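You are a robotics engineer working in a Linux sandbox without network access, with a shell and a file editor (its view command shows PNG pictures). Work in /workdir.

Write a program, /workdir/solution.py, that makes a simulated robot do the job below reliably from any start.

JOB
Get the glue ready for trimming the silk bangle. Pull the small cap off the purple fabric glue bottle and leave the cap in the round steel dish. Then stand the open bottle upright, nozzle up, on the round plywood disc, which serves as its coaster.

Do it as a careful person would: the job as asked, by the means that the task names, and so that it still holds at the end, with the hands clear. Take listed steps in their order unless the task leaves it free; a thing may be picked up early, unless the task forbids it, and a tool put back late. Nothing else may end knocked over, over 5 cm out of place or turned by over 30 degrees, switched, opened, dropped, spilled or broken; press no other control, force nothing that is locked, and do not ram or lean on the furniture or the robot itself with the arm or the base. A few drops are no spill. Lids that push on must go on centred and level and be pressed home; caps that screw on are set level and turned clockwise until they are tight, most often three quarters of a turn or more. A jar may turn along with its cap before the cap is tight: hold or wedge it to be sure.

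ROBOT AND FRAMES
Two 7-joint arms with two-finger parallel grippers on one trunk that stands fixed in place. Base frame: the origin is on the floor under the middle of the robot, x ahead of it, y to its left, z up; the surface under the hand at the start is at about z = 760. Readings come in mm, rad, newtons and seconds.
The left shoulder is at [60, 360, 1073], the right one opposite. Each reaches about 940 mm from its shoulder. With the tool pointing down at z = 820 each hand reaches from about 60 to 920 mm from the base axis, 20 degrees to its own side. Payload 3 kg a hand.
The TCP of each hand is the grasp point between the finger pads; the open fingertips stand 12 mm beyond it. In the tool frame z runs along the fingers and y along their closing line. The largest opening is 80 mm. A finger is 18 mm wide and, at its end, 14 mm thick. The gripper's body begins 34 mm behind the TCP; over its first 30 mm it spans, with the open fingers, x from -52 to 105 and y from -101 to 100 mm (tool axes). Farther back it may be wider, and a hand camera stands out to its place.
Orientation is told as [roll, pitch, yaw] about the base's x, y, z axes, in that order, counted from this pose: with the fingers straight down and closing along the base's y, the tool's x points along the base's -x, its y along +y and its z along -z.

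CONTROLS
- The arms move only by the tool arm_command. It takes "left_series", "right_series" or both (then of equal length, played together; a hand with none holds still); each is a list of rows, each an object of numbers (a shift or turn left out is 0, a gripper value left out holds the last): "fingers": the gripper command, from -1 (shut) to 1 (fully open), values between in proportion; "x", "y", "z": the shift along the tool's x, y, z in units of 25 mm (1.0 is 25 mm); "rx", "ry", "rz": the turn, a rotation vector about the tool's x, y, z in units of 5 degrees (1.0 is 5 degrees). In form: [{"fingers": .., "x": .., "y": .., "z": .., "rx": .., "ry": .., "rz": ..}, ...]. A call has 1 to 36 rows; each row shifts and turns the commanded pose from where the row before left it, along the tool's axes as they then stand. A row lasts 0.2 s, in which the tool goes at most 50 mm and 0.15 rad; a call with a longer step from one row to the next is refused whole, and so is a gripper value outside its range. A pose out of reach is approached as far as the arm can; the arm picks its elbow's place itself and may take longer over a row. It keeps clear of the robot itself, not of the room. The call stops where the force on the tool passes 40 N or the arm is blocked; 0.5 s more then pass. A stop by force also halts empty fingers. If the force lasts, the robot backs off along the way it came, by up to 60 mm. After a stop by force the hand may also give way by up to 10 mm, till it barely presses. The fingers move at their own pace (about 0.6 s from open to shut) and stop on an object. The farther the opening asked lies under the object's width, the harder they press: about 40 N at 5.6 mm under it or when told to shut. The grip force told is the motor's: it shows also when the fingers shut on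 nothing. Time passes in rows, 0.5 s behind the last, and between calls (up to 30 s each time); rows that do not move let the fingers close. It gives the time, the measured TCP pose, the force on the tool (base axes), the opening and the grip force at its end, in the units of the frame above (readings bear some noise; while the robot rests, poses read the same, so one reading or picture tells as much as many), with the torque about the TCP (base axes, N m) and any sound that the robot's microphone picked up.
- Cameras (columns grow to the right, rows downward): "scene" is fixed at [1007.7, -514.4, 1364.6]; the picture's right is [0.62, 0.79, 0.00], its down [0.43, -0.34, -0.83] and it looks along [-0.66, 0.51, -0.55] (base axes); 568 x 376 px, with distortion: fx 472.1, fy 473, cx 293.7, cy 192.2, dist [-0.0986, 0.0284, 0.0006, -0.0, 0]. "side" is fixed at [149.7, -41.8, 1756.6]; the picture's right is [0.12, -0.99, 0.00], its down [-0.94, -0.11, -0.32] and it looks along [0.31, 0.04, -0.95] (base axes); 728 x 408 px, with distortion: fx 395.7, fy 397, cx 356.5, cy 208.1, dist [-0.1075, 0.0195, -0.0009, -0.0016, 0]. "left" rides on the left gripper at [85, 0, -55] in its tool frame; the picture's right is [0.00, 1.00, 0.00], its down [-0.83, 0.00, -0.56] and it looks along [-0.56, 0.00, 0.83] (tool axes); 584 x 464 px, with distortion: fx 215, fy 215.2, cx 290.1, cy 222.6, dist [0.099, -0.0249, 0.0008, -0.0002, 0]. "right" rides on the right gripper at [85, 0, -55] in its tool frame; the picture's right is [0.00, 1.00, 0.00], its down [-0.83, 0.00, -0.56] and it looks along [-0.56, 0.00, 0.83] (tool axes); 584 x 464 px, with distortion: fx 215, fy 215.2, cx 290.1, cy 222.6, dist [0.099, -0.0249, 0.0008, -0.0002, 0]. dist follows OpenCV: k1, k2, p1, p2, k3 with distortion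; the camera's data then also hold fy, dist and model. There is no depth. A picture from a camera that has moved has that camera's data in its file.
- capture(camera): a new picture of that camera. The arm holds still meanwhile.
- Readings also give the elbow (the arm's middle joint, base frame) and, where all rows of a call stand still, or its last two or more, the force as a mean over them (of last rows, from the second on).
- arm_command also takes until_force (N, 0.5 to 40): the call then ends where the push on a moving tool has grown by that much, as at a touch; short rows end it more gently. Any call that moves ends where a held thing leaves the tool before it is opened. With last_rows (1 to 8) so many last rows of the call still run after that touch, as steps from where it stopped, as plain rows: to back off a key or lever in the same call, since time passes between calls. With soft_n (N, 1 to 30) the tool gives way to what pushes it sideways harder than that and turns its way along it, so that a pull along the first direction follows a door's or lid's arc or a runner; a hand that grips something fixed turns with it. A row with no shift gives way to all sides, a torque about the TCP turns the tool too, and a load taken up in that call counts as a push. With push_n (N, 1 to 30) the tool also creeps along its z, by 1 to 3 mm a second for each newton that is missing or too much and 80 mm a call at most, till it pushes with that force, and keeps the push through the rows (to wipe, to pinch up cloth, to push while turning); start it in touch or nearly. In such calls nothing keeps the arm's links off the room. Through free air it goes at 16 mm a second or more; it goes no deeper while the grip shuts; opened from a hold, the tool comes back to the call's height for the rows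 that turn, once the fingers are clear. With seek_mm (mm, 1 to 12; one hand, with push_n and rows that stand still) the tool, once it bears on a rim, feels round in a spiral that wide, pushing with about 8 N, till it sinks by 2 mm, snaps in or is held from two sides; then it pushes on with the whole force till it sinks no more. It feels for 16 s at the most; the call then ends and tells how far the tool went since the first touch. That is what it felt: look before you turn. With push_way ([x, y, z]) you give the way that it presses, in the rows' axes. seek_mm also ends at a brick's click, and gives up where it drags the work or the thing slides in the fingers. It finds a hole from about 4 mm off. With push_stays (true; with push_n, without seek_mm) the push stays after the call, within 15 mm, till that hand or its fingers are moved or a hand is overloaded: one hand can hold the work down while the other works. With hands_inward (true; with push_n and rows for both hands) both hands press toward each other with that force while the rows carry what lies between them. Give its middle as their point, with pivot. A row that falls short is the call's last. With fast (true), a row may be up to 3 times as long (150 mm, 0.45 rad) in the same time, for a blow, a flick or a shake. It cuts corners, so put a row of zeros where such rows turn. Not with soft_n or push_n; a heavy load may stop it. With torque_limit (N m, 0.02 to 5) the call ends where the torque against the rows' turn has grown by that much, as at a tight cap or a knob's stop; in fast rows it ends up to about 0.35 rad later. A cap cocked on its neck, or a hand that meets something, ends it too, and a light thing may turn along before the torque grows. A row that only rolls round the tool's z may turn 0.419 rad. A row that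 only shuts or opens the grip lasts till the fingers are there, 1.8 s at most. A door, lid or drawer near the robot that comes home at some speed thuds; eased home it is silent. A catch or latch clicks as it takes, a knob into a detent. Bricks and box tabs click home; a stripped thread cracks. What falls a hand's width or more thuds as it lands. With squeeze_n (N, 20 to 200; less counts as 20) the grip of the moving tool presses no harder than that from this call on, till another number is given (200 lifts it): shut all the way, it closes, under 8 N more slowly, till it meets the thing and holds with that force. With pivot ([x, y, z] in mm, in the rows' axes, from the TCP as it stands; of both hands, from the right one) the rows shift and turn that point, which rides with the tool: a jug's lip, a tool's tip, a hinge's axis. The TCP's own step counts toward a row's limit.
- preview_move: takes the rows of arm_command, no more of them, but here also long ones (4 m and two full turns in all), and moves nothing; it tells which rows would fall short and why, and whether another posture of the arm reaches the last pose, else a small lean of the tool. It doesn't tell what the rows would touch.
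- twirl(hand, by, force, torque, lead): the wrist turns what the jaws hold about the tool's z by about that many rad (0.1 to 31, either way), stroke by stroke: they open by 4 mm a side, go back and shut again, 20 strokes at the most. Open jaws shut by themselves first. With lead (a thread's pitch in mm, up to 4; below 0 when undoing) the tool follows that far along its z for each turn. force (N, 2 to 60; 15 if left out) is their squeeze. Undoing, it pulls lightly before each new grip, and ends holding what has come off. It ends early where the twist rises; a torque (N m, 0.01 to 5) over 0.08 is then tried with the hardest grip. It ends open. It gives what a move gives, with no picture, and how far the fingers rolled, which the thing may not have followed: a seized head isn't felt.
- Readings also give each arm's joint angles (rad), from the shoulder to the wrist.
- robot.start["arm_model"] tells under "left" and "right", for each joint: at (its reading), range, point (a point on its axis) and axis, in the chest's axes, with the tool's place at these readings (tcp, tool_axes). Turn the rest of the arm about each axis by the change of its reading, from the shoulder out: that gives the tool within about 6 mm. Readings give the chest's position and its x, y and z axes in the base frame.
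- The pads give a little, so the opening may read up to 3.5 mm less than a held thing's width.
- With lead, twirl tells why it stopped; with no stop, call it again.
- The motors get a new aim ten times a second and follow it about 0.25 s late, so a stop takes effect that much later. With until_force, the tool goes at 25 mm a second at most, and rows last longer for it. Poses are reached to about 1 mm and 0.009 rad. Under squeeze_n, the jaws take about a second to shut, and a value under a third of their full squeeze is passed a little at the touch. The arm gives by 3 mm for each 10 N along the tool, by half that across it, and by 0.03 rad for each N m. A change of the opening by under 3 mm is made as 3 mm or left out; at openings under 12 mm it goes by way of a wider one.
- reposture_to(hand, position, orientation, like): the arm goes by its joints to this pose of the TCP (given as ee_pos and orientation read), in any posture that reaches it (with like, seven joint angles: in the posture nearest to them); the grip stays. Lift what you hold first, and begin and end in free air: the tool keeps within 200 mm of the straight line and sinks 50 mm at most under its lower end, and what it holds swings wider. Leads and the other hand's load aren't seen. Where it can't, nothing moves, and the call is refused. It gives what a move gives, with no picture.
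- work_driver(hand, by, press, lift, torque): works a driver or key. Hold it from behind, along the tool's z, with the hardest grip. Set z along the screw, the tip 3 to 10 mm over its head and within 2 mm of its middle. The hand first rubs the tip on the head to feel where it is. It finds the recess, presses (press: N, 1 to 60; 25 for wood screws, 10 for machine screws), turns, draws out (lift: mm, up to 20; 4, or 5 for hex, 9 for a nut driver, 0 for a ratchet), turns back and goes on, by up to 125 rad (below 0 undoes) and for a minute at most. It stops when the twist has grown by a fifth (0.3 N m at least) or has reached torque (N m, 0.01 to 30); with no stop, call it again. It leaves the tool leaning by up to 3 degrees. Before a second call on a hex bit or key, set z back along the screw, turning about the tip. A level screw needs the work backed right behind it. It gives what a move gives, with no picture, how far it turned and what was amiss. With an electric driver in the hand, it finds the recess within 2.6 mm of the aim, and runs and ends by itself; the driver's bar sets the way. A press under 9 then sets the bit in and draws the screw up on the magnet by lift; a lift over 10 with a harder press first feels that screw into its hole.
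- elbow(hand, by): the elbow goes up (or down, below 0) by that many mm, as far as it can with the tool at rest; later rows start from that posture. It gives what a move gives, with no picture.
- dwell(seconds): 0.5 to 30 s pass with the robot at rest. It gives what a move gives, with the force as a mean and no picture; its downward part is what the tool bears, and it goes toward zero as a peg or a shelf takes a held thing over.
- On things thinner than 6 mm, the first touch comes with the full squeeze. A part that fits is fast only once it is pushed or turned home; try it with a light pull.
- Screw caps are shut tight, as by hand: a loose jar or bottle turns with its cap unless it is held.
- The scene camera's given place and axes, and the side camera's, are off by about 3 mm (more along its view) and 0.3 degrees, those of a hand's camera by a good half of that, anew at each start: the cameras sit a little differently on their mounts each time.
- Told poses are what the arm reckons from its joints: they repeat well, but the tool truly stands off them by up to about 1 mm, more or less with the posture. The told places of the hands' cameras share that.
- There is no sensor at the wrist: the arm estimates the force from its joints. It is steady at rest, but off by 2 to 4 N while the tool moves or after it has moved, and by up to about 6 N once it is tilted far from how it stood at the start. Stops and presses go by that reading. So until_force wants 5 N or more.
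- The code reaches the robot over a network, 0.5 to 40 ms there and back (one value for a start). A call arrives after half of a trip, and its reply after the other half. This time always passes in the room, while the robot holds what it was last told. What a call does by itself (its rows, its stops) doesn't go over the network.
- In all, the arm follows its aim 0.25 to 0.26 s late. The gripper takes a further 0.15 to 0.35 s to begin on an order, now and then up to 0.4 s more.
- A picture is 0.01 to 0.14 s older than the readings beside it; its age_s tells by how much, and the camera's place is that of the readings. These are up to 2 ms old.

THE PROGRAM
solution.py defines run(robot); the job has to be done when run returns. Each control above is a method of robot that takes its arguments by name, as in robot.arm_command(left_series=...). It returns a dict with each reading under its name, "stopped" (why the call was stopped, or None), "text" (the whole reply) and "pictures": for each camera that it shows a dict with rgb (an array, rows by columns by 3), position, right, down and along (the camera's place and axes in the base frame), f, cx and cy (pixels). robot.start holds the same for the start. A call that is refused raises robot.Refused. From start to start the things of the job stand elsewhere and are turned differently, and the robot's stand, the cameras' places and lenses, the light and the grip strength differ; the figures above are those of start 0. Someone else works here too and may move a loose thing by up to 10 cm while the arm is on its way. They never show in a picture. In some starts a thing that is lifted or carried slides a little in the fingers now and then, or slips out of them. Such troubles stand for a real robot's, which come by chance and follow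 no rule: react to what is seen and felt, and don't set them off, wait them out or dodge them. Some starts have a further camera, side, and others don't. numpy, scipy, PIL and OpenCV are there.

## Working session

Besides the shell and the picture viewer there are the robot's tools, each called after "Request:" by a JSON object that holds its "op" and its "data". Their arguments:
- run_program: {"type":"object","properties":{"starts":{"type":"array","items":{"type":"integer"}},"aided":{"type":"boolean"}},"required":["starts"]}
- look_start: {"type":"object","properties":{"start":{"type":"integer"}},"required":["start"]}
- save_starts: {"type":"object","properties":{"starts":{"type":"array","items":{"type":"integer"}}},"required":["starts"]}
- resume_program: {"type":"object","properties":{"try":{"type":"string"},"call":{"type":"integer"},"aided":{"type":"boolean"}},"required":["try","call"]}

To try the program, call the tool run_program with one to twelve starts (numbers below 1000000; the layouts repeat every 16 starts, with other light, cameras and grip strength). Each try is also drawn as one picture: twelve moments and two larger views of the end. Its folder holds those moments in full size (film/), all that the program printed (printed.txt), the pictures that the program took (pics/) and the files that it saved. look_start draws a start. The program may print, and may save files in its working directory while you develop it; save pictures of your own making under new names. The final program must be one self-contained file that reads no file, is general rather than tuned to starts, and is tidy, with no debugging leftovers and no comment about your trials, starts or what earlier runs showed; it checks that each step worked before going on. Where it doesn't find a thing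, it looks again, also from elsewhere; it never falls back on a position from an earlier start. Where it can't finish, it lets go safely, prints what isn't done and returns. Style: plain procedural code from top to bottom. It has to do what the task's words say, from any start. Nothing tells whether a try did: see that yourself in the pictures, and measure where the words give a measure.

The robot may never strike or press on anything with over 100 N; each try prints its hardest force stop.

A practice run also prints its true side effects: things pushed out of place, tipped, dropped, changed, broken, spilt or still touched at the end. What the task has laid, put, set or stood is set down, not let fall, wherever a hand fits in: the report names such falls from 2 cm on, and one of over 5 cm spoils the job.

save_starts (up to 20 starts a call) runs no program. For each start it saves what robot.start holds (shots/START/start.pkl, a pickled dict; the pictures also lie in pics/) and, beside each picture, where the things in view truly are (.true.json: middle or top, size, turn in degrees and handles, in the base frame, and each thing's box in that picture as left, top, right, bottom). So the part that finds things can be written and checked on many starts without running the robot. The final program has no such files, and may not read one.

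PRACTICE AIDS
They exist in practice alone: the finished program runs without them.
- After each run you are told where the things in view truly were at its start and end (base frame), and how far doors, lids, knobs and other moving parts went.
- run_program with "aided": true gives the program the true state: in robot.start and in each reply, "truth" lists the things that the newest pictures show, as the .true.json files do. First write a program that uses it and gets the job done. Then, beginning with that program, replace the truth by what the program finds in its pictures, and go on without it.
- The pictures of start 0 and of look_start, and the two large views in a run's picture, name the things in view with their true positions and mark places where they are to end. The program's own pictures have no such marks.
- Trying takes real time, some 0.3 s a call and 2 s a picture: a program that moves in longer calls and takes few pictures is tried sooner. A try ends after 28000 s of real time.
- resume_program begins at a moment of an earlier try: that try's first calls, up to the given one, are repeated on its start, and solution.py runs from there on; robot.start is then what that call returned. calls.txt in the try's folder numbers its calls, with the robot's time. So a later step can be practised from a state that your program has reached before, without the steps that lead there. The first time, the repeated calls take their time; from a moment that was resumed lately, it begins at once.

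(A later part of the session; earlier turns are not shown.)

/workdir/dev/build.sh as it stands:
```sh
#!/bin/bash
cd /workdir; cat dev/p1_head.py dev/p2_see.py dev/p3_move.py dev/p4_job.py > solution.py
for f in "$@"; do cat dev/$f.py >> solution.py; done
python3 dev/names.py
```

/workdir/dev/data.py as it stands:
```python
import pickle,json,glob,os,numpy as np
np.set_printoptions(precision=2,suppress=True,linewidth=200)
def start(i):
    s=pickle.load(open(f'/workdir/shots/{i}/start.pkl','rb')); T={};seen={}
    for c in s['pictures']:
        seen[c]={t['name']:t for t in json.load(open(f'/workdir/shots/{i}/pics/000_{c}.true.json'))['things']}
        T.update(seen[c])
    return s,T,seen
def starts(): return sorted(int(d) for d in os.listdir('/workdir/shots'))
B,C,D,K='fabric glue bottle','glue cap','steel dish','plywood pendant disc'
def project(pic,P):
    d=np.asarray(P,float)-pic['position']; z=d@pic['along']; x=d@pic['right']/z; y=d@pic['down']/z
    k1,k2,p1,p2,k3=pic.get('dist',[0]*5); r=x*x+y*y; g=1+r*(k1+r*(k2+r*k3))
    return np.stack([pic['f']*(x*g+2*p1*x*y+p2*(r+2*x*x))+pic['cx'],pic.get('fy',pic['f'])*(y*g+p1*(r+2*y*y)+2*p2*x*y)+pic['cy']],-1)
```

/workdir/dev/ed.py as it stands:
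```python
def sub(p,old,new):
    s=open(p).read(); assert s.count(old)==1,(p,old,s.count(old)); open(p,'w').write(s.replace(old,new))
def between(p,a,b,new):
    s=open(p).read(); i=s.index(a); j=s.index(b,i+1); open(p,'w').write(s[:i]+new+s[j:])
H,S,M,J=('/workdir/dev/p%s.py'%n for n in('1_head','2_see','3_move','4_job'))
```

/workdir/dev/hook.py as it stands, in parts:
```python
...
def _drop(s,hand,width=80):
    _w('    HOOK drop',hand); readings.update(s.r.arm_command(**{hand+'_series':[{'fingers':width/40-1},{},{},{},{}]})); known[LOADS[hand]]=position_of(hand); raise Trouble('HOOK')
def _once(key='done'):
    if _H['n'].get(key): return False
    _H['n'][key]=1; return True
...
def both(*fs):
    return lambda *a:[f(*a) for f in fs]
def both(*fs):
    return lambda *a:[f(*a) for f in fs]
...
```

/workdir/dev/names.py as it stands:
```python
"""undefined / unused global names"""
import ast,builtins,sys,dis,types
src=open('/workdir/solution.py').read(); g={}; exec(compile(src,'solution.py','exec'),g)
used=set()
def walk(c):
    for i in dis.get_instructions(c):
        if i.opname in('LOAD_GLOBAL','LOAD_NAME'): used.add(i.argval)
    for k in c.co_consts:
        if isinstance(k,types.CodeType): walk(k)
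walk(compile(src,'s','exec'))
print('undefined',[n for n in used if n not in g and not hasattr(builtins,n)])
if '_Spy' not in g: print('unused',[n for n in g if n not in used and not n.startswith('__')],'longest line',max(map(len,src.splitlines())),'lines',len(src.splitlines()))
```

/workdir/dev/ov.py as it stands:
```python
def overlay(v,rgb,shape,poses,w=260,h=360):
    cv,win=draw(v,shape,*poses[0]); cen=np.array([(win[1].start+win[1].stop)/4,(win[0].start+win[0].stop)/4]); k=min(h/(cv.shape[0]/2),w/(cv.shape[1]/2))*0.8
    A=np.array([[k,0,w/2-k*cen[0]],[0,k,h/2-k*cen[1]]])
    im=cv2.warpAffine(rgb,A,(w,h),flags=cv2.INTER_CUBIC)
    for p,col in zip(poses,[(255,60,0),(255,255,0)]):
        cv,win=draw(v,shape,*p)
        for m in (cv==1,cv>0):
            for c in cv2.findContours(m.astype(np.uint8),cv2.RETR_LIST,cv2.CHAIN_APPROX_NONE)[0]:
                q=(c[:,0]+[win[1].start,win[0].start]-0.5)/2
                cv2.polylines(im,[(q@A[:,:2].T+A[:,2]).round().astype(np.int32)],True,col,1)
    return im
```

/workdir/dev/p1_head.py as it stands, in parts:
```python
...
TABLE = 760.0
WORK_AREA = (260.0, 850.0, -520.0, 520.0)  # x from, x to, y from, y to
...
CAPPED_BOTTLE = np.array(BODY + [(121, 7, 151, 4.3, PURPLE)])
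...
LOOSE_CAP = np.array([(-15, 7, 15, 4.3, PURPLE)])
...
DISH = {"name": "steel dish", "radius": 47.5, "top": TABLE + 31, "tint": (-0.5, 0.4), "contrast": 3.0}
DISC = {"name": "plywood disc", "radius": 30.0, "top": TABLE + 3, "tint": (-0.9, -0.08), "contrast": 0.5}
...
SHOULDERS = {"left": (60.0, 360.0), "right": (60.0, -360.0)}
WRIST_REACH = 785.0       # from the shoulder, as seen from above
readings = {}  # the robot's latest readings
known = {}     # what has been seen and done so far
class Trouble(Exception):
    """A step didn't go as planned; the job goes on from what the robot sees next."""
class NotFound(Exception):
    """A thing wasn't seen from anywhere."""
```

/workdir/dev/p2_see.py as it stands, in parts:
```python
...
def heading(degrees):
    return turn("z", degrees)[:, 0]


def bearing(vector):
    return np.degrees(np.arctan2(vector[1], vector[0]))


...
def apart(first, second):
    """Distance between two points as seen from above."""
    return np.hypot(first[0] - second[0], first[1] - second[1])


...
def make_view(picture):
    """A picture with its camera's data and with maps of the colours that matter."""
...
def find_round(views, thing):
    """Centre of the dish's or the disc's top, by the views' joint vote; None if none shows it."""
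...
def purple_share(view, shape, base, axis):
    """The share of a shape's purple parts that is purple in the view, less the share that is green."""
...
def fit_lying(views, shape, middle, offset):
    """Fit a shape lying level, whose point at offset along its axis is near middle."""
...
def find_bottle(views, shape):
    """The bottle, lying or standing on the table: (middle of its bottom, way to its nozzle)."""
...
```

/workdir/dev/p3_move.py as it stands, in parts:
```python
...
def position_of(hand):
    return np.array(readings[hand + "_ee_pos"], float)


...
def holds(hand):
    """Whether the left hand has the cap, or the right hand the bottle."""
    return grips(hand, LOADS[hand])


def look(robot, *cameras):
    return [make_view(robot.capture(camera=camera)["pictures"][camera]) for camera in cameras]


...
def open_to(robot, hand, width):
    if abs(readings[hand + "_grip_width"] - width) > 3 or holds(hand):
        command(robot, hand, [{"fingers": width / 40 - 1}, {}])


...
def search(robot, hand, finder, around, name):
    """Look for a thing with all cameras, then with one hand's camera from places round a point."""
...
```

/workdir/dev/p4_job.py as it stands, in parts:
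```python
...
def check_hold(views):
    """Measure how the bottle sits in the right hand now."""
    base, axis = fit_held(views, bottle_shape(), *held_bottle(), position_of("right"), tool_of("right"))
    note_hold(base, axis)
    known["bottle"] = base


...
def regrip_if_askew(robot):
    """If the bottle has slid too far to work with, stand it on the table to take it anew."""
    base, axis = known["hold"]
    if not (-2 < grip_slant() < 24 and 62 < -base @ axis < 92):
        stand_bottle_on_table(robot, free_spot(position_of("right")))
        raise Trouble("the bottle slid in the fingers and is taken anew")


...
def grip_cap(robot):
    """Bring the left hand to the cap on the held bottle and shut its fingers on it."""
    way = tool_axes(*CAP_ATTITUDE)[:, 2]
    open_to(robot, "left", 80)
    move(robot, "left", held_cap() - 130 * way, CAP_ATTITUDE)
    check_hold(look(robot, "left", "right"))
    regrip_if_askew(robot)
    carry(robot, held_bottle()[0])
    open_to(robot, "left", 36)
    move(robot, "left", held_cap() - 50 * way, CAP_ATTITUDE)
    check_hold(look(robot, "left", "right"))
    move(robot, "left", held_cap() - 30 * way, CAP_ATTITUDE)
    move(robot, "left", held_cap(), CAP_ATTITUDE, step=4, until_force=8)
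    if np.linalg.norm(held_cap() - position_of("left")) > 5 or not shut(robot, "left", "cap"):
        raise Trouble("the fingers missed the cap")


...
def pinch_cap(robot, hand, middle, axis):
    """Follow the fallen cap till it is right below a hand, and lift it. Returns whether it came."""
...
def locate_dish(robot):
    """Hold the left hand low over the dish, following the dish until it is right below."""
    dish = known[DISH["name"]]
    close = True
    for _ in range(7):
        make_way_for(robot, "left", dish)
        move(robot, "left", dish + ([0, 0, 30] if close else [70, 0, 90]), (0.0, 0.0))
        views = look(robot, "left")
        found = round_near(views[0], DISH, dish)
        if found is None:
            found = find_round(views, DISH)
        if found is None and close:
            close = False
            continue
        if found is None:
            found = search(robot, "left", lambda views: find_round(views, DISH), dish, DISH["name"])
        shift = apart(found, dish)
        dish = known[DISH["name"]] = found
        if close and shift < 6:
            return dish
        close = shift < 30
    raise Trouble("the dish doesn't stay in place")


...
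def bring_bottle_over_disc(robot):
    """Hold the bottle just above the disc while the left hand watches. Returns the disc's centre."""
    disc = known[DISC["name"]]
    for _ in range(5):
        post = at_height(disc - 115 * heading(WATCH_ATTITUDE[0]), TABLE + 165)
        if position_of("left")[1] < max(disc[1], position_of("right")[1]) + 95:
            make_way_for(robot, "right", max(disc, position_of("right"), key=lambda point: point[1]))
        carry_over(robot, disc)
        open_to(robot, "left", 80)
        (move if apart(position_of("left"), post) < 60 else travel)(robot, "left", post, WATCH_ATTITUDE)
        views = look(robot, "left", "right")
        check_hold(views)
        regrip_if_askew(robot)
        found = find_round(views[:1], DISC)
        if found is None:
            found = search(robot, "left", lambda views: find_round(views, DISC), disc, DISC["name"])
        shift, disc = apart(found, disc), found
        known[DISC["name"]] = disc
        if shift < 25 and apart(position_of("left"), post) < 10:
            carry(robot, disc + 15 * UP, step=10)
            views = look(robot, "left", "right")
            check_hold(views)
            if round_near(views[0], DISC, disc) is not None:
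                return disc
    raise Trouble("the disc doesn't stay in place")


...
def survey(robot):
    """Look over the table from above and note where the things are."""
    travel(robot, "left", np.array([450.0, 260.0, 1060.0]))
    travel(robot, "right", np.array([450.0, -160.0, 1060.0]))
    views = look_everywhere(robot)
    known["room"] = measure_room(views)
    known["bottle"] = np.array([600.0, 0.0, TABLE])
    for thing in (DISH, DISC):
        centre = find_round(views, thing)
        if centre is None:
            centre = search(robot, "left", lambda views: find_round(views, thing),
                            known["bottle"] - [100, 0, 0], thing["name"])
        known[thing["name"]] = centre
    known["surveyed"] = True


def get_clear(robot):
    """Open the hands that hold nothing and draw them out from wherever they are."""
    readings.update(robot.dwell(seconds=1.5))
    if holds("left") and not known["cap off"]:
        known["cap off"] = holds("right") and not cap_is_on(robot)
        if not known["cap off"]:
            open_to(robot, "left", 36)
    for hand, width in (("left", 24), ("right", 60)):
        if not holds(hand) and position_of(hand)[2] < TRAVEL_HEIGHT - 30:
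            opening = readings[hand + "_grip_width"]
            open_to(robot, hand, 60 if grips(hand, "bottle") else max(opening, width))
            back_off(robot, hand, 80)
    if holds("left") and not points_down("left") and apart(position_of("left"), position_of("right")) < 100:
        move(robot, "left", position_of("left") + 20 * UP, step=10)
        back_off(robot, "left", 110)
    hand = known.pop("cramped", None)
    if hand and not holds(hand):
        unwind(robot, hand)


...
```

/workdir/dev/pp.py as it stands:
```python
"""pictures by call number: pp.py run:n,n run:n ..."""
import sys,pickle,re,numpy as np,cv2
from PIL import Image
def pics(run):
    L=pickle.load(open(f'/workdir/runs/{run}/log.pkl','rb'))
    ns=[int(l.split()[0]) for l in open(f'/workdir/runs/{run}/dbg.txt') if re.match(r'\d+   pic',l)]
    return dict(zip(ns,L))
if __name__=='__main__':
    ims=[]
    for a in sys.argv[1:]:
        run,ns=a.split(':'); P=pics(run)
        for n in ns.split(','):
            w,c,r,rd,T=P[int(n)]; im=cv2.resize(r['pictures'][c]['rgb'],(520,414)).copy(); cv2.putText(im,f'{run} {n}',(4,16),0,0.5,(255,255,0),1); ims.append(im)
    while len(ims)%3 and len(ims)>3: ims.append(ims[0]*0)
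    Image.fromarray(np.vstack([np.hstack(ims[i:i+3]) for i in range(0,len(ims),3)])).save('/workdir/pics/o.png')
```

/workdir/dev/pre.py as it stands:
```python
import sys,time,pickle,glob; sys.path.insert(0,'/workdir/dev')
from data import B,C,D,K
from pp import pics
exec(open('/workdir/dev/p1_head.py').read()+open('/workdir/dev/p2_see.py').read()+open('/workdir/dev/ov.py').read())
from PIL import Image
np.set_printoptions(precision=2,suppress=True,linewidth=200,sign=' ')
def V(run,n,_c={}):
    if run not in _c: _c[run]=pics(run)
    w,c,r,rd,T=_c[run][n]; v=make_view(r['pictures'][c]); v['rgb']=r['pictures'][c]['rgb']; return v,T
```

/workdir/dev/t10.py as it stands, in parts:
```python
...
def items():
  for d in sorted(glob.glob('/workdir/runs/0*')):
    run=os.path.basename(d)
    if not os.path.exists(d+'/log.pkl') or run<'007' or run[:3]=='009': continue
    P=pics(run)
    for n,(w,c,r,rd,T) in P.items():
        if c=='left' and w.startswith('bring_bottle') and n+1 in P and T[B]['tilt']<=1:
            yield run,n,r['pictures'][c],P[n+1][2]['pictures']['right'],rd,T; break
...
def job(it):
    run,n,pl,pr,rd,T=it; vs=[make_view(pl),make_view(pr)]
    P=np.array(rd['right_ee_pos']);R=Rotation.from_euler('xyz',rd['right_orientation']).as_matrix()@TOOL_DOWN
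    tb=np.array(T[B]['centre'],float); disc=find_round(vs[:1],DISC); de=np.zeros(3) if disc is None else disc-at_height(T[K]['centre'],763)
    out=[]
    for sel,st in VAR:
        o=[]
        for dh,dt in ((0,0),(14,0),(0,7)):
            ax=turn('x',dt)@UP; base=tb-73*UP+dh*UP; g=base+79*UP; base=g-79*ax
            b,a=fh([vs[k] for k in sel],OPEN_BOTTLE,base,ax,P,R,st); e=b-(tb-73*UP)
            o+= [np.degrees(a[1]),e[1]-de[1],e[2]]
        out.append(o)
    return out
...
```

```bash
cd /workdir; sed -i 's/^VAR=.*/VAR=[((0,),[8,8,8,30,150]),((0,),[8,30,8,30,150]),((0,1),[8,8,8,30,150])]/; s/((0,0),(14,0),(0,7))/((-10,0),(28,0),(0,-12))/' dev/t10.py; python3 dev/t10.py; python3 - <<'E'
exec(open('/workdir/dev/ed.py').read())
sub(J,'''        views = look(robot, "left", "right")
        check_hold(views)
        regrip_if_askew(robot)
        found = find_round(views[:1], DISC)''','''        views = look(robot, "left")
        check_hold(views)
        regrip_if_askew(robot)
        found = find_round(views, DISC)''')
sub(J,'''            views = look(robot, "left", "right")
            check_hold(views)
            if round_near''','''            views = look(robot, "left")
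            check_hold(views)
            if round_near''')
E
```

```text
29 cols: tilt, y err rel disc, z err  x (nominal, slid 14, swung 7)
((0,), [8, 8, 8, 30, 150]) 
  mean [-0.73  1.72 -1.03  0.68  2.16 -0.18  0.57  2.04 -0.32] 
  rms  [ 1.32  2.75  1.91  1.12  3.    1.6   1.14  2.92  1.58] 
  max  [ 3.04  6.42  4.4   2.32  6.71  3.59  2.42  6.89  3.71]
((0,), [8, 30, 8, 30, 150]) 
  mean [-1.14  1.58 -1.23  0.07  1.74 -0.59 -0.14  1.68 -0.76] 
  rms  [ 1.59  2.66  1.98  0.74  2.69  1.63  0.94  2.68  1.76] 
  max  [ 3.53  6.66  4.52  2.17  6.51  3.84  2.04  6.79  4.  ]
((0, 1), [8, 8, 8, 30, 150]) 
  mean [-1.06 -0.03 -1.42 -0.62 -0.07 -1.12 -0.69 -0.5  -1.48] 
  rms  [ 2.02  3.31  1.86  2.17  3.23  1.62  2.19  3.5   1.93] 
  max  [  3.62   8.59   4.36   3.66  10.2    3.88   5.07   9.45   4.19]
```

```bash
cd /workdir; cat > dev/t11.py <<'E'
exec(open('/workdir/dev/pre.py').read())
import os
from multiprocessing import Pool
cv2.setNumThreads(1)
def job(run):
    P=pics(run); S={c:(make_view(r['pictures'][c])) for n,(w,c,r,rd,T) in P.items() if n<=6}; T=[v[4] for n,v in P.items() if n<=6][-1]
    out=[]
    for cams in (('scene','left','right','side'),('scene','left','right'),('left','right')):
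        vs=[S[c] for c in cams if c in S]; o=[]
        for th,nm in ((DISH,D),(DISC,K)):
            f=find_round(vs,th); o.append(np.nan if f is None else apart(f,T[nm]['centre']))
        f=find_bottle(vs,CAPPED_BOTTLE); o+=[np.nan,np.nan] if f is None else [apart(f[0]+73*f[1],T[B]['centre']),abs((bearing(f[1])-184+180)%360-180)]
        out.append(o)
    return run,'side' in S,np.array(out)
if __name__=='__main__':
    runs=[os.path.basename(d) for d in sorted(glob.glob('/workdir/runs/0*')) if os.path.exists(d+'/log.pkl') and os.path.basename(d)>='006' and '009' not in d]
    with Pool(4) as Pl: R=Pl.map(job,runs)
    A=np.array([r[2] for r in R]); print(len(R),'with side',sum(r[1] for r in R))
    for k in range(3): print('missing',np.isnan(A[:,k]).sum(0),'median',np.nanmedian(A[:,k],0),'max',np.nanmax(A[:,k],0))
    for r in R:
        if np.isnan(r[2][:2]).any() or np.nanmax(r[2][:2])>12: print(r[0],r[2][0],r[2][1])
E
time python3 dev/t11.py
```

```text
42 with side 37
missing [ 0  0  0  0] median [ 2.12  1.99  1.93  0.35] max [ 5.37  6.01  6.56  1.23]
missing [ 0  0  0  0] median [ 2.24  2.2   2.07  0.41] max [ 6.01  6.91  6.56  2.39]
missing [ 0  0  1  1] median [ 3.41  2.28  2.26  0.52] max [ 6.29  4.9   5.46  1.2 ]
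real	1m15.933s
user	2m24.658s
sys	0m2.090s
```

Request:
{"op": "save_starts", "data": {"starts": [60,61,62,63,64,65,66,67,68,69,70,71,72,73,74,75,76,77,78,79]}}

```text
shots/60: start.pkl, pics/000_scene.true.json, pics/000_right.true.json, pics/000_left.true.json, pics/000_side.true.json
shots/61: start.pkl, pics/000_scene.true.json, pics/000_right.true.json, pics/000_left.true.json, pics/000_side.true.json
shots/62: start.pkl, pics/000_scene.true.json, pics/000_right.true.json, pics/000_left.true.json, pics/000_side.true.json
shots/63: start.pkl, pics/000_scene.true.json, pics/000_right.true.json, pics/000_left.true.json, pics/000_side.true.json
shots/64: start.pkl, pics/000_scene.true.json, pics/000_right.true.json, pics/000_left.true.json, pics/000_side.true.json
shots/65: start.pkl, pics/000_scene.true.json, pics/000_right.true.json, pics/000_left.true.json, pics/000_side.true.json
shots/66: start.pkl, pics/000_scene.true.json, pics/000_right.true.json, pics/000_left.true.json, pics/000_side.true.json
shots/67: start.pkl, pics/000_scene.true.json, pics/000_right.true.json, pics/000_left.true.json, pics/000_side.true.json
shots/68: start.pkl, pics/000_scene.true.json, pics/000_right.true.json, pics/000_left.true.json, pics/000_side.true.json
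shots/69: start.pkl, pics/000_scene.true.json, pics/000_right.true.json, pics/000_left.true.json, pics/000_side.true.json
shots/70: start.pkl, pics/000_scene.true.json, pics/000_right.true.json, pics/000_left.true.json, pics/000_side.true.json
shots/71: start.pkl, pics/000_scene.true.json, pics/000_right.true.json, pics/000_left.true.json, pics/000_side.true.json
shots/72: start.pkl, pics/000_scene.true.json, pics/000_right.true.json, pics/000_left.true.json, pics/000_side.true.json
shots/73: start.pkl, pics/000_scene.true.json, pics/000_right.true.json, pics/000_left.true.json, pics/000_side.true.json
shots/74: start.pkl, pics/000_scene.true.json, pics/000_right.true.json, pics/000_left.true.json, pics/000_side.true.json
shots/75: start.pkl, pics/000_scene.true.json, pics/000_right.true.json, pics/000_left.true.json, pics/000_side.true.json
shots/76: start.pkl, pics/000_scene.true.json, pics/000_right.true.json, pics/000_left.true.json, pics/000_side.true.json
shots/77: start.pkl, pics/000_scene.true.json, pics/000_right.true.json, pics/000_left.true.json, pics/000_side.true.json
shots/78: start.pkl, pics/000_scene.true.json, pics/000_right.true.json, pics/000_left.true.json, pics/000_side.true.json
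shots/79: start.pkl, pics/000_scene.true.json, pics/000_right.true.json, pics/000_left.true.json, pics/000_side.true.json
```

Request:
{"op": "save_starts", "data": {"starts": [80,81,82,83,84,85,86,87,88,89,90,91,92,93,94,95,96,97,98,99]}}

```text
shots/80: start.pkl, pics/000_scene.true.json, pics/000_right.true.json, pics/000_left.true.json, pics/000_side.true.json
shots/81: start.pkl, pics/000_scene.true.json, pics/000_right.true.json, pics/000_left.true.json, pics/000_side.true.json
shots/82: start.pkl, pics/000_scene.true.json, pics/000_right.true.json, pics/000_left.true.json, pics/000_side.true.json
shots/83: start.pkl, pics/000_scene.true.json, pics/000_right.true.json, pics/000_left.true.json, pics/000_side.true.json
shots/84: start.pkl, pics/000_scene.true.json, pics/000_right.true.json, pics/000_left.true.json, pics/000_side.true.json
shots/85: start.pkl, pics/000_scene.true.json, pics/000_right.true.json, pics/000_left.true.json, pics/000_side.true.json
shots/86: start.pkl, pics/000_scene.true.json, pics/000_right.true.json, pics/000_left.true.json, pics/000_side.true.json
shots/87: start.pkl, pics/000_scene.true.json, pics/000_right.true.json, pics/000_left.true.json, pics/000_side.true.json
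shots/88: start.pkl, pics/000_scene.true.json, pics/000_right.true.json, pics/000_left.true.json, pics/000_side.true.json
shots/89: start.pkl, pics/000_scene.true.json, pics/000_right.true.json, pics/000_left.true.json, pics/000_side.true.json
shots/90: start.pkl, pics/000_scene.true.json, pics/000_right.true.json, pics/000_left.true.json, pics/000_side.true.json
shots/91: start.pkl, pics/000_scene.true.json, pics/000_right.true.json, pics/000_left.true.json, pics/000_side.true.json
shots/92: start.pkl, pics/000_scene.true.json, pics/000_right.true.json, pics/000_left.true.json, pics/000_side.true.json
shots/93: start.pkl, pics/000_scene.true.json, pics/000_right.true.json, pics/000_left.true.json, pics/000_side.true.json
shots/94: start.pkl, pics/000_scene.true.json, pics/000_right.true.json, pics/000_left.true.json, pics/000_side.true.json
shots/95: start.pkl, pics/000_scene.true.json, pics/000_right.true.json, pics/000_left.true.json, pics/000_side.true.json
shots/96: start.pkl, pics/000_scene.true.json, pics/000_right.true.json, pics/000_left.true.json, pics/000_side.true.json
shots/97: start.pkl, pics/000_scene.true.json, pics/000_right.true.json, pics/000_left.true.json, pics/000_side.true.json
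shots/98: start.pkl, pics/000_scene.true.json, pics/000_right.true.json, pics/000_left.true.json, pics/000_side.true.json
shots/99: start.pkl, pics/000_scene.true.json, pics/000_right.true.json, pics/000_left.true.json, pics/000_side.true.json
```

```bash
cd /workdir; cat > dev/t12.py <<'E'
exec(open('/workdir/dev/pre.py').read())
from data import start,starts
from multiprocessing import Pool
cv2.setNumThreads(1)
def job(i):
    s,T,seen=start(i); Vs={c:make_view(p) for c,p in s['pictures'].items()}
    o={}
    ax=heading(184); base=np.array(T[B]['centre'],float)-73*ax
    for c,v in Vs.items():
        if B in seen[c]:
            f=fit_lying([v],CAPPED_BOTTLE,base+46*ax,46.); o[c]=(purple_share(v,CAPPED_BOTTLE,*f[1:]),apart(f[1],base),purple_share(v,LOOSE_CAP,f[1]+136*f[2],f[2]))
    e=[]
    for cams in (list(Vs),['scene','left','right']):
        vs=[Vs[c] for c in cams]
        for th,nm in ((DISH,D),(DISC,K)):
            f=find_round(vs,th); e.append(np.nan if f is None else apart(f,T[nm]['centre']))
    tab={c:float(np.percentile(v['red'],15)) for c,v in Vs.items()}
    return i,o,np.array(e),tab,T[B]['centre'][2],[s[h+'_ee_pos'] for h in('left','right')],s['chest position'] if 'chest position' in s else None
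if __name__=='__main__':
    with Pool(4) as Pl: R=Pl.map(job,[i for i in starts() if i>=60])
    for c in ('scene','side','left','right'):
        A=np.array([r[1][c] for r in R if c in r[1]]).reshape(-1,3)
        if len(A): print(c,len(A),'share',np.percentile(A[:,0],[0,10,50]),'err',np.percentile(A[:,1],[50,90,100]),'cap share',np.percentile(A[:,2],[0,10,50]),'table red',np.percentile([r[3][c] for r in R],[0,50,100]))
    E=np.array([r[2] for r in R]); print('missing',np.isnan(E).sum(0),'max',np.nanmax(E,0))
    for r in R:
        if np.isnan(r[2]).any() or np.nanmax(r[2])>15: print(r[0],r[0]%16,r[2])
    print(set(r[4] for r in R), np.ptp([r[5] for r in R],axis=0), np.ptp([r[6] for r in R],axis=0) if R[0][6] is not None else '')
E
python3 dev/t12.py
```

```text
scene 40 share [ 0.65  0.78  0.97] err [  5.01   7.33  10.86] cap share [ 0.02  0.3   0.6 ] table red [-0.42 -0.35 -0.28]
side 40 share [ 0.85  0.9   0.96] err [ 2.79  5.51  9.18] cap share [ 0.21  0.58  0.76] table red [-0.47 -0.37 -0.28]
left 40 share [ 0.2   0.81  0.94] err [ 2.74  4.72  6.36] cap share [ 0.83  0.88  0.92] table red [-0.47 -0.39 -0.32]
right 40 share [ 0.63  0.77  0.85] err [ 2.78  5.83  7.34] cap share [-0.04  0.39  0.5 ] table red [-0.47 -0.36 -0.28]
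missing [ 2  0  5  0] max [ 12.02   4.23  12.02  10.04]
61 13 [ 2.16  1.02   nan  1.78]
68 4 [  nan  1.98   nan  3.5 ]
69 5 [  nan  2.15   nan  3.15]
92 12 [ 4.13  3.16   nan  9.56]
93 13 [ 1.3   2.95   nan  3.8 ]
{779.0} [[ 204.7  236.2   98.1]
 [ 212.4  184.   106.1]] [ 0.5  0.5  0.3]
```

```bash
cd /workdir; python3 - <<'E'
exec(open('/workdir/dev/ed.py').read())
sub(J,'    readings.update(robot.dwell(seconds=1.5))\n','    readings.update(robot.dwell(seconds=1.5))  # what has fallen comes to rest\n')
sub(J,'''    open_to(robot, "left", 80)
    middle, axis = search(robot, "left", find_loose_cap, known["cap"], "cap")
    if apart(middle, SHOULDERS["left"]) < WRIST_REACH:
        return pinch_cap(robot, "left", middle, axis)
''','''    open_to(robot, "left", 80)
    middle, axis = search(robot, "left", find_loose_cap, known["cap"], "cap")
    if apart(middle, SHOULDERS["left"]) < WRIST_REACH:
        return pinch_cap(robot, "left", middle, axis)
    # It is too far off, so the right hand puts the bottle aside and brings the cap nearer.
''')
sub(J,'''    known["bottle"] = np.array([600.0, 0.0, TABLE])
    for thing in (DISH, DISC):
        centre = find_round(views, thing)
        if centre is None:
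            centre = search(robot, "left", lambda views: find_round(views, thing),
                            known["bottle"] - [100, 0, 0], thing["name"])
''','''    known["bottle"] = middle = np.array([np.mean(WORK_AREA[:2]), np.mean(WORK_AREA[2:]), TABLE])
    for thing in (DISH, DISC):
        centre = find_round(views, thing)
        if centre is None:
            centre = search(robot, "left", lambda views: find_round(views, thing), middle, thing["name"])
''')
E
cat > dev/scen.py <<'E'
def give_up(key):
    def f(s,k,n,who):
        if k==key and _once(): raise NotFound('HOOK')
    return f
def give_up_lying(s,k,n,who):
    if holds('right') and position_of('right')[2]>815 and _once(): raise NotFound('HOOK')
def off_centre(s,k,n,who):      # pretend the first check after release fails
    if k=='stand_bottle_on_disc:pic' and _once(): raise Trouble('HOOK')
def over_disc(s,k,n,who):
    if k=='bring_bottle_over_disc:pic' and _once(): _drop(s,'right',70)
SCEN={283.0:give_up('locate_dish:pic'),274.0:give_up_lying,225.0:off_centre,287.0:both(no_side,over_disc)}
E
dev/build.sh dbg hook scen
```

```text
undefined []
```

Request:
{"op": "run_program", "data": {"starts": [16,19,43,42], "aided": true}}

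```text
start 16: the program ran to its end; ended at 92 s after 60 calls; force stops 0; side effects: none; picture: runs/015_start16/film.png
truly, at the start (base frame, mm): fabric glue bottle middle [682.0, 53.0, 779.0], turned 94.0 degrees; steel dish middle [454.0, 283.0, 776.0], turned 175.0 degrees; plywood pendant disc middle [384.0, -287.0, 761.0], turned 149.0 degrees; round stone middle [671.0, -230.0, 765.0], turned 35.0 degrees; oval stone middle [655.0, -293.0, 765.0], turned -83.0 degrees; round stone middle [677.0, -243.0, 765.0], turned -14.0 degrees; oval stone middle [670.0, -279.0, 765.0], turned -11.0 degrees; round stone middle [682.0, -259.0, 765.0], turned 57.0 degrees; white stone strip middle [690.0, -230.0, 765.0], turned 59.0 degrees; stone tray middle [685.0, -275.0, 767.0], turned -90.0 degrees; oval stone middle [686.0, -287.0, 765.0], turned -80.0 degrees; tweezer leg middle [673.0, -150.0, 764.0], turned to -0.0 degrees (shut 0.0, open 5.0); round stone middle [697.0, -278.0, 765.0], turned 70.0 degrees; oval stone middle [704.0, -250.0, 765.0], turned 33.0 degrees; oval stone middle [706.0, -230.0, 765.0], turned -57.0 degrees; tweezers middle [685.0, -144.0, 764.0], turned -2.0 degrees
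truly, at the end (base frame, mm): fabric glue bottle middle [540.0, -281.0, 833.0], turned -16.0 degrees; steel dish middle [454.0, 283.0, 776.0], turned 175.0 degrees; plywood pendant disc middle [384.0, -287.0, 761.0], turned 149.0 degrees; oval stone middle [655.0, -293.0, 765.0], turned -83.0 degrees; oval stone middle [670.0, -279.0, 765.0], turned -11.0 degrees; oval stone middle [686.0, -287.0, 765.0], turned -80.0 degrees; stone tray middle [685.0, -275.0, 767.0], turned -90.0 degrees; round stone middle [697.0, -278.0, 765.0], turned 70.0 degrees; round stone middle [677.0, -243.0, 765.0], turned -14.0 degrees; silk strand middle [636.0, 501.0, 761.0]; round stone middle [671.0, -230.0, 765.0], turned 35.0 degrees; oval stone middle [704.0, -250.0, 765.0], turned 33.0 degrees; round stone middle [717.0, -258.0, 765.0], turned -21.0 degrees; oval stone middle [706.0, -230.0, 765.0], turned -57.0 degrees; glue gun trigger middle [750.0, -538.0, 776.0], turned to -0.0 degrees (shut 0.0, open 22.0); silicone mat middle [740.0, -540.0, 762.0], turned -90.0 degrees
truly, parts that move: tweezer leg turns from 0 (shut) to 5 (open) degrees: -0 at the start, -0 to -0 on the way, -0 at the end; glue gun trigger turns from 0 (shut) to 22 (open) degrees: -0 at the start, -0 to -0 on the way, -0 at the end
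Giving up: HOOK
Not done: leave the cap in the steel dish; stand the bottle on the plywood disc

start 19: the program ran to its end; ended at 36 s after 28 calls; force stops 0; side effects: none; picture: runs/015_start19/film.png
truly, at the start (base frame, mm): fabric glue bottle middle [682.0, 3.0, 779.0], turned 94.0 degrees; steel dish middle [436.0, 274.0, 776.0], turned 133.0 degrees; plywood pendant disc middle [561.0, -193.0, 761.0], turned 27.0 degrees; glue cap middle [619.0, -1.0, 779.0], turned 94.0 degrees; pearl bead chain middle [679.0, 124.0, 761.0]; gold ball chain middle [723.0, 101.0, 761.0]; peacock silk bangle middle [751.0, 142.0, 766.0], turned -90.0 degrees; oval stone middle [655.0, -343.0, 765.0], turned -83.0 degrees; round stone middle [671.0, -280.0, 765.0], turned 35.0 degrees; oval stone middle [670.0, -329.0, 765.0], turned -11.0 degrees; round stone middle [677.0, -293.0, 765.0], turned -14.0 degrees; round stone middle [682.0, -309.0, 765.0], turned 57.0 degrees; blue stone strip middle [672.0, -359.0, 765.0], turned -8.0 degrees; tweezer leg middle [673.0, -200.0, 764.0], turned to -0.0 degrees (shut 0.0, open 5.0); tweezers middle [685.0, -194.0, 764.0], turned -2.0 degrees; stone tray middle [685.0, -325.0, 767.0], turned -90.0 degrees
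truly, at the end (base frame, mm): fabric glue bottle middle [645.0, -100.0, 779.0], turned 93.0 degrees; steel dish middle [436.0, 274.0, 776.0], turned 133.0 degrees; plywood pendant disc middle [561.0, -193.0, 761.0], turned 27.0 degrees; glue cap middle [583.0, -104.0, 779.0], turned 93.0 degrees; tweezers middle [685.0, -194.0, 764.0], turned -2.0 degrees; tweezer leg middle [673.0, -200.0, 764.0], turned to -0.0 degrees (shut 0.0, open 5.0); plastic bangle middle [736.0, -54.0, 766.0], turned -90.0 degrees; round stone middle [671.0, -280.0, 765.0], turned 35.0 degrees; white stone strip middle [690.0, -280.0, 765.0], turned 59.0 degrees; oval stone middle [706.0, -280.0, 765.0], turned -57.0 degrees; round stone middle [677.0, -293.0, 765.0], turned -14.0 degrees; red stone strip middle [722.0, -278.0, 765.0], turned -81.0 degrees; oval stone middle [704.0, -300.0, 765.0], turned 33.0 degrees; round stone middle [682.0, -309.0, 765.0], turned 57.0 degrees; silk strand middle [636.0, 451.0, 761.0]; silk thread spool middle [803.0, -20.0, 774.0], turned 166.0 degrees
truly, parts that move: tweezer leg turns from 0 (shut) to 5 (open) degrees: -0 at the start, -0 to -0 on the way, -0 at the end
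Giving up: HOOK
Not done: pull the cap off the bottle; leave the cap in the steel dish; stand the bottle on the plywood disc

start 43: the program ran to its end; ended at 143 s after 103 calls; force stops 0; side effects: none; picture: runs/015_start43/film.png
truly, at the start (base frame, mm): fabric glue bottle middle [682.0, 103.0, 779.0], turned 94.0 degrees; steel dish middle [576.0, 225.0, 776.0], turned -79.0 degrees; plywood pendant disc middle [520.0, 95.0, 761.0], turned 20.0 degrees; tweezer leg middle [673.0, -99.0, 764.0], turned to -0.0 degrees (shut 0.0, open 5.0); tweezers middle [685.0, -94.0, 764.0], turned -2.0 degrees; round stone middle [671.0, -180.0, 765.0], turned 35.0 degrees; round stone middle [677.0, -193.0, 765.0], turned -14.0 degrees; round stone middle [683.0, -209.0, 765.0], turned 57.0 degrees; oval stone middle [706.0, -180.0, 765.0], turned -57.0 degrees; oval stone middle [670.0, -229.0, 765.0], turned -11.0 degrees; oval stone middle [704.0, -200.0, 765.0], turned 33.0 degrees; oval stone middle [656.0, -243.0, 765.0], turned -83.0 degrees; stone tray middle [685.0, -225.0, 767.0], turned -90.0 degrees; round stone middle [697.0, -228.0, 765.0], turned 70.0 degrees; oval stone middle [686.0, -237.0, 765.0], turned -80.0 degrees; round stone middle [717.0, -208.0, 765.0], turned -21.0 degrees
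truly, at the end (base frame, mm): fabric glue bottle middle [522.0, 94.0, 836.0], turned -15.0 degrees; steel dish middle [576.0, 225.0, 776.0], turned -79.0 degrees; plywood pendant disc middle [520.0, 95.0, 761.0], turned 20.0 degrees; glue cap middle [569.0, 223.0, 772.0], turned -86.0 degrees; tweezers middle [685.0, -94.0, 764.0], turned -2.0 degrees; tweezer leg middle [673.0, -99.0, 764.0], turned to -0.0 degrees (shut 0.0, open 5.0); pearl bead chain middle [679.0, 224.0, 761.0]; round stone middle [671.0, -180.0, 765.0], turned 35.0 degrees; plastic bangle middle [736.0, 46.0, 766.0], turned -90.0 degrees; round stone middle [677.0, -193.0, 765.0], turned -14.0 degrees; oval stone middle [706.0, -180.0, 765.0], turned -57.0 degrees; gold chain offcut middle [713.0, 252.0, 761.0], turned -90.0 degrees; stone tray middle [685.0, -225.0, 767.0], turned -90.0 degrees; gold ball chain middle [723.0, 201.0, 761.0]; peacock silk bangle middle [751.0, 242.0, 766.0], turned -90.0 degrees; silk thread spool middle [803.0, 80.0, 774.0], turned 166.0 degrees
truly, parts that move: tweezer leg turns from 0 (shut) to 5 (open) degrees: -0 at the start, -0 to -0 on the way, -0 at the end
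Trying again: HOOK
The job is done.

start 42: the program ran to its end; ended at 131 s after 91 calls; force stops 0; side effects: none; picture: runs/015_start42/film.png
truly, at the start (base frame, mm): fabric glue bottle middle [632.0, 53.0, 779.0], turned 94.0 degrees; steel dish middle [482.0, 287.0, 776.0], turned -57.0 degrees; plywood pendant disc middle [351.0, -258.0, 761.0], turned -24.0 degrees; pearl bead chain middle [629.0, 174.0, 761.0]; glue cap middle [569.0, 49.0, 779.0], turned 94.0 degrees; gold ball chain middle [673.0, 151.0, 761.0]; oval stone middle [605.0, -293.0, 765.0], turned -83.0 degrees; peacock silk bangle middle [701.0, 192.0, 766.0], turned -90.0 degrees; oval stone middle [620.0, -279.0, 765.0], turned -11.0 degrees; round stone middle [621.0, -230.0, 765.0], turned 35.0 degrees; round stone middle [627.0, -243.0, 765.0], turned -14.0 degrees; round stone middle [632.0, -259.0, 765.0], turned 57.0 degrees; stone tray middle [635.0, -275.0, 767.0], turned -90.0 degrees; oval stone middle [636.0, -287.0, 765.0], turned -80.0 degrees; white stone strip middle [640.0, -230.0, 765.0], turned 59.0 degrees; round stone middle [647.0, -278.0, 765.0], turned 70.0 degrees
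truly, at the end (base frame, mm): fabric glue bottle middle [352.0, -261.0, 836.0], turned 8.0 degrees; steel dish middle [482.0, 287.0, 776.0], turned -57.0 degrees; plywood pendant disc middle [351.0, -258.0, 761.0], turned -24.0 degrees; oval stone middle [605.0, -293.0, 765.0], turned -83.0 degrees; blue stone strip middle [622.0, -309.0, 765.0], turned -8.0 degrees; oval stone middle [620.0, -279.0, 765.0], turned -11.0 degrees; oval stone middle [636.0, -287.0, 765.0], turned -80.0 degrees; stone tray middle [635.0, -275.0, 767.0], turned -90.0 degrees; round stone middle [632.0, -259.0, 765.0], turned 57.0 degrees; round stone middle [627.0, -243.0, 765.0], turned -14.0 degrees; round stone middle [621.0, -230.0, 765.0], turned 35.0 degrees; round stone middle [647.0, -278.0, 765.0], turned 70.0 degrees; white stone strip middle [640.0, -230.0, 765.0], turned 59.0 degrees; oval stone middle [654.0, -250.0, 765.0], turned 33.0 degrees; tweezers middle [635.0, -144.0, 764.0], turned -2.0 degrees; tweezer leg middle [623.0, -150.0, 764.0], turned to -0.0 degrees (shut 0.0, open 5.0)
truly, parts that move: tweezer leg turns from 0 (shut) to 5 (open) degrees: -0 at the start, -0 to -0 on the way, -0 at the end
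Trying again: HOOK
The job is done.
```

```bash
cd /workdir; dev/build.sh; grep -n "truth\|HOOK\|open(\|pickle\|start [0-9]\|trial" solution.py; sed -n 1,60p solution.py; sed -n '/step 1: pull/,/step 3: stand/p' solution.py
```

```text
undefined []
unused ['run'] longest line 109 lines 1053
"""Uncap the fabric glue, leave the cap in the steel dish and stand the bottle on the plywood disc.

The right hand picks the bottle up and holds it upright. The left hand pulls the cap off, sets it
into the dish and then watches while the right hand stands the bottle on the disc.
Lengths are in mm, in the base frame unless a comment says otherwise.
"""
import cv2
import numpy as np
from scipy.optimize import minimize
from scipy.spatial.transform import Rotation

UP = np.array([0.0, 0.0, 1.0])
TABLE = 760.0
WORK_AREA = (260.0, 850.0, -520.0, 520.0)  # x from, x to, y from, y to

# The bottle and its cap, as stacks of cones: (from, radius, to, radius, colour) along the axis.
PURPLE, WHITE = 1, 2
BOTTLE_RADIUS, CAP_MIDDLE = 19.0, 136.0
BODY = [(0, 19, 1.5, 19, WHITE), (1.5, 19, 98, 19, PURPLE), (98, 19, 103.5, 17, WHITE),
        (103.5, 17, 107, 11.5, WHITE), (107, 12, 120, 12, WHITE), (120, 12, 121, 8, WHITE)]
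CAPPED_BOTTLE = np.array(BODY + [(121, 7, 151, 4.3, PURPLE)])
OPEN_BOTTLE = np.array(BODY + [(121, 5.5, 147, 1.6, WHITE)])
LOOSE_CAP = np.array([(-15, 7, 15, 4.3, PURPLE)])
CAP_RADIUS, CAP_HALF_LENGTH = 6.0, 15.0

# The round things: radius and height of the upper edge; inside it, the range of log(blue / red)
# and the most that log(brightness) varies.
DISH = {"name": "steel dish", "radius": 47.5, "top": TABLE + 31, "tint": (-0.5, 0.4), "contrast": 3.0}
DISC = {"name": "plywood disc", "radius": 30.0, "top": TABLE + 3, "tint": (-0.9, -0.08), "contrast": 0.5}
DISH_FLOOR = TABLE + 7

# A hand's attitude is (yaw, pitch) in degrees, as its orientation reads, with no roll.
TOOL_DOWN = np.diag([-1.0, 1.0, -1.0])
LEAST_YAW = {"left": -200.0, "right": -110.0}  # yaws count on from here, as the wrist can turn
SIDEWAYS_YAW = -90.0      # the right hand with the upright bottle points to the left
CAP_ATTITUDE = (90.0, 65.0)
WATCH_ATTITUDE = (-65.0, -30.0)
TRAVEL_HEIGHT = 1010.0    # a hand up here clears the standing bottle
CARRY_HEIGHT = TABLE + 50  # the bottle's bottom up here clears the dish
GRIP_HEIGHT = 79.0        # from the bottle's bottom to the pads
GRIP_SLANT = 12.0         # leaning toward the nozzle keeps the wrist off the table when upright
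SQUEEZE = 40.0
LOADS = {"left": "cap", "right": "bottle"}
WIDTHS = {"cap": (6.0, 17.0), "bottle": (32.0, 43.0)}  # what the fingers' opening reads on them
SHOULDERS = {"left": (60.0, 360.0), "right": (60.0, -360.0)}
WRIST_REACH = 785.0       # from the shoulder, as seen from above

readings = {}  # the robot's latest readings
known = {}     # what has been seen and done so far


class Trouble(Exception):
    """A step didn't go as planned; the job goes on from what the robot sees next."""


class NotFound(Exception):
    """A thing wasn't seen from anywhere."""


# ---------------------------------------------------------------- geometry
# ---------------------------------------------------------------- step 1: pull the cap off

def cap_is_on(robot):
    """Whether the right hand's camera shows the cap on the held bottle, however far that slid."""
    view = look(robot, "right")[0]
    base, axis = fit_held([view], CAPPED_BOTTLE, *held_bottle(), position_of("right"), tool_of("right"))
    return purple_share(view, LOOSE_CAP, base + CAP_MIDDLE * axis, axis) > 0.4


def held_cap():
    base, axis = held_bottle()
    return base + CAP_MIDDLE * axis


def grip_cap(robot):
    """Bring the left hand to the cap on the held bottle and shut its fingers on it."""
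    way = tool_axes(*CAP_ATTITUDE)[:, 2]
    open_to(robot, "left", 80)
    move(robot, "left", held_cap() - 130 * way, CAP_ATTITUDE)
    check_hold(look(robot, "left", "right"))
    regrip_if_askew(robot)
    carry(robot, held_bottle()[0])
    open_to(robot, "left", 36)
    move(robot, "left", held_cap() - 50 * way, CAP_ATTITUDE)
    check_hold(look(robot, "left", "right"))
    move(robot, "left", held_cap() - 30 * way, CAP_ATTITUDE)
    move(robot, "left", held_cap(), CAP_ATTITUDE, step=4, until_force=8)
    if np.linalg.norm(held_cap() - position_of("left")) > 5 or not shut(robot, "left", "cap"):
        raise Trouble("the fingers missed the cap")


def pull_cap_off(robot):
    hold_bottle(robot)
    spot = known["cap"] = work_spot()
    make_way_for(robot, "right", spot)
    carry_over(robot, spot)
    known["cap off"] = not cap_is_on(robot)
    if known["cap off"]:
        return
    check_hold(look(robot, "right"))
    regrip_if_askew(robot)
    carry(robot, spot + 12 * UP, step=5, until_force=8)
    grip_cap(robot)
    try:
        move(robot, "left", position_of("left") + 33 * held_bottle()[1], CAP_ATTITUDE, step=3)
    finally:
        known["cap off"] = "pop" in readings["heard"]
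    move(robot, "left", position_of("left") + [0, 45, 0], CAP_ATTITUDE, step=15)
    move(robot, "left", at_height(position_of("left"), TABLE + 75) + [0, 65, 0], CAP_ATTITUDE, step=20)
    known["cap off"] = not cap_is_on(robot)
    if not known["cap off"]:
        raise Trouble("the cap is still on the bottle")


# ---------------------------------------------------------------- step 2: leave the cap in the dish

def in_dish(point):
    return apart(point, known[DISH["name"]]) < 0.6 * DISH["radius"]  # its wall mirrors the cap


def on_open_table(view, spot):
    """Whether a purple patch seen at a spot belongs neither to the dish nor to the held bottle."""
    base, axis = held_bottle()
    return (ray_gap(view, spot, known[DISH["name"]] - 10 * UP) > 0.8 * DISH["radius"]
            and not (holds("right") and ray_gap(view, spot, base + 50 * axis) < 55))


def find_loose_cap(views):
    """The cap in the dish or on the table: (its middle, way to its tip), or None."""
    dish = find_round(views, DISH)
    if dish is not None:
        known[DISH["name"]] = dish
    return (find_cap(views, DISH_FLOOR, lambda view, spot: in_dish(spot))
            or find_cap(views, TABLE, on_open_table))


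def pinch_cap(robot, hand, middle, axis):
    """Follow the fallen cap till it is right below a hand, and lift it. Returns whether it came."""
    least_yaw = -135 if hand == "left" else -45
    for _ in range(5):
        attitude = (0.0 if is_steep(axis) else (bearing(axis) - least_yaw) % 180 + least_yaw), 0.0
        make_way_for(robot, hand, middle)
        (move if apart(position_of(hand), middle) < 40 else travel)(robot, hand, middle + 75 * UP, attitude)
        found = find_loose_cap(look(robot, hand))
        if found is None:
            raise Trouble("the cap is no longer where it was seen")
        still = apart(found[0], middle) < 3 and angle(found[1], axis) < 10
        middle, axis = found
        known["cap"] = middle
        if still:
            break
    floor = middle - (CAP_HALF_LENGTH if is_steep(axis) else CAP_RADIUS) * UP
    open_to(robot, hand, 24)
    move(robot, hand, floor + 50 * UP, attitude)
    if move(robot, hand, floor + 14 * UP, attitude, step=2, until_force=6):
        back_off(robot, hand, 2)
    if not shut(robot, hand, "cap"):
        open_to(robot, hand, 24)
    move(robot, hand, position_of(hand) + 60 * UP, step=15)
    return grips(hand, "cap")


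def lay_cap_on_table(robot, hand, spot):
    for point in (position_of(hand), spot):
        move(robot, hand, at_height(point, TABLE + 75), (0.0, 0.0))
    move(robot, hand, spot + 35 * UP, step=15)
    move(robot, hand, spot + 15 * UP, step=2, until_force=6)
    known["cap"] = spot
    open_to(robot, hand, 24)
    back_off(robot, hand, 100)


def pick_up_cap(robot):
    """Find the fallen cap and take it with the left hand. Returns whether the fingers got it."""
    open_to(robot, "left", 80)
    middle, axis = search(robot, "left", find_loose_cap, known["cap"], "cap")
    if apart(middle, SHOULDERS["left"]) < WRIST_REACH:
        return pinch_cap(robot, "left", middle, axis)
    # It is too far off, so the right hand puts the bottle aside and brings the cap nearer.
    stand_bottle_on_table(robot, free_spot([530, max(middle[1] + 250, 80)]))
    if pinch_cap(robot, "right", middle, axis):
        lay_cap_on_table(robot, "right", free_spot([500, known["bottle"][1] - 260]))
    raise Trouble("the cap lay beyond the left hand's reach")


def locate_dish(robot):
    """Hold the left hand low over the dish, following the dish until it is right below."""
    dish = known[DISH["name"]]
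    close = True
    for _ in range(7):
        make_way_for(robot, "left", dish)
        move(robot, "left", dish + ([0, 0, 30] if close else [70, 0, 90]), (0.0, 0.0))
        views = look(robot, "left")
        found = round_near(views[0], DISH, dish)
        if found is None:
            found = find_round(views, DISH)
        if found is None and close:
            close = False
            continue
        if found is None:
            found = search(robot, "left", lambda views: find_round(views, DISH), dish, DISH["name"])
        shift = apart(found, dish)
        dish = known[DISH["name"]] = found
        if close and shift < 6:
            return dish
        close = shift < 30
    raise Trouble("the dish doesn't stay in place")


def set_cap_down(robot):
    """Lower the cap to the dish's floor and let go of it."""
    dish = known["cap"] = locate_dish(robot)
    move(robot, "left", at_height(dish, DISH_FLOOR + 30), (0.0, 0.0), step=4, until_force=7)
    if move(robot, "left", at_height(dish, DISH_FLOOR + 15), (0.0, 0.0), step=1.5, until_force=6):
        back_off(robot, "left", 2)
    if position_of("left")[2] > DISH_FLOOR + 25:
        back_off(robot, "left", 50)
        raise Trouble("the hand met something above the dish's floor")
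    open_to(robot, "left", 22)
    back_off(robot, "left", 50)
    move(robot, "left", dish + [40, 0, 100], (0.0, 0.0))


def leave_cap_in_dish(robot):
    if holds("right") or not holds("left") or apart(known["bottle"], known[DISH["name"]]) < 230:
        hold_bottle(robot)  # in the hand, it can be kept out of the way
    if not holds("left") and cap_is_on(robot):
        known["cap off"] = False
        raise Trouble("the cap fell back on to the nozzle")
    if holds("left") or pick_up_cap(robot):
        set_cap_down(robot)
    known["cap"] = search(robot, "left", find_loose_cap, known["cap"], "cap")[0]
    if not in_dish(known["cap"]):
        raise Trouble("the cap isn't in the dish")
    known["cap in dish"] = True


# ---------------------------------------------------------------- step 3: stand the bottle on the disc
```

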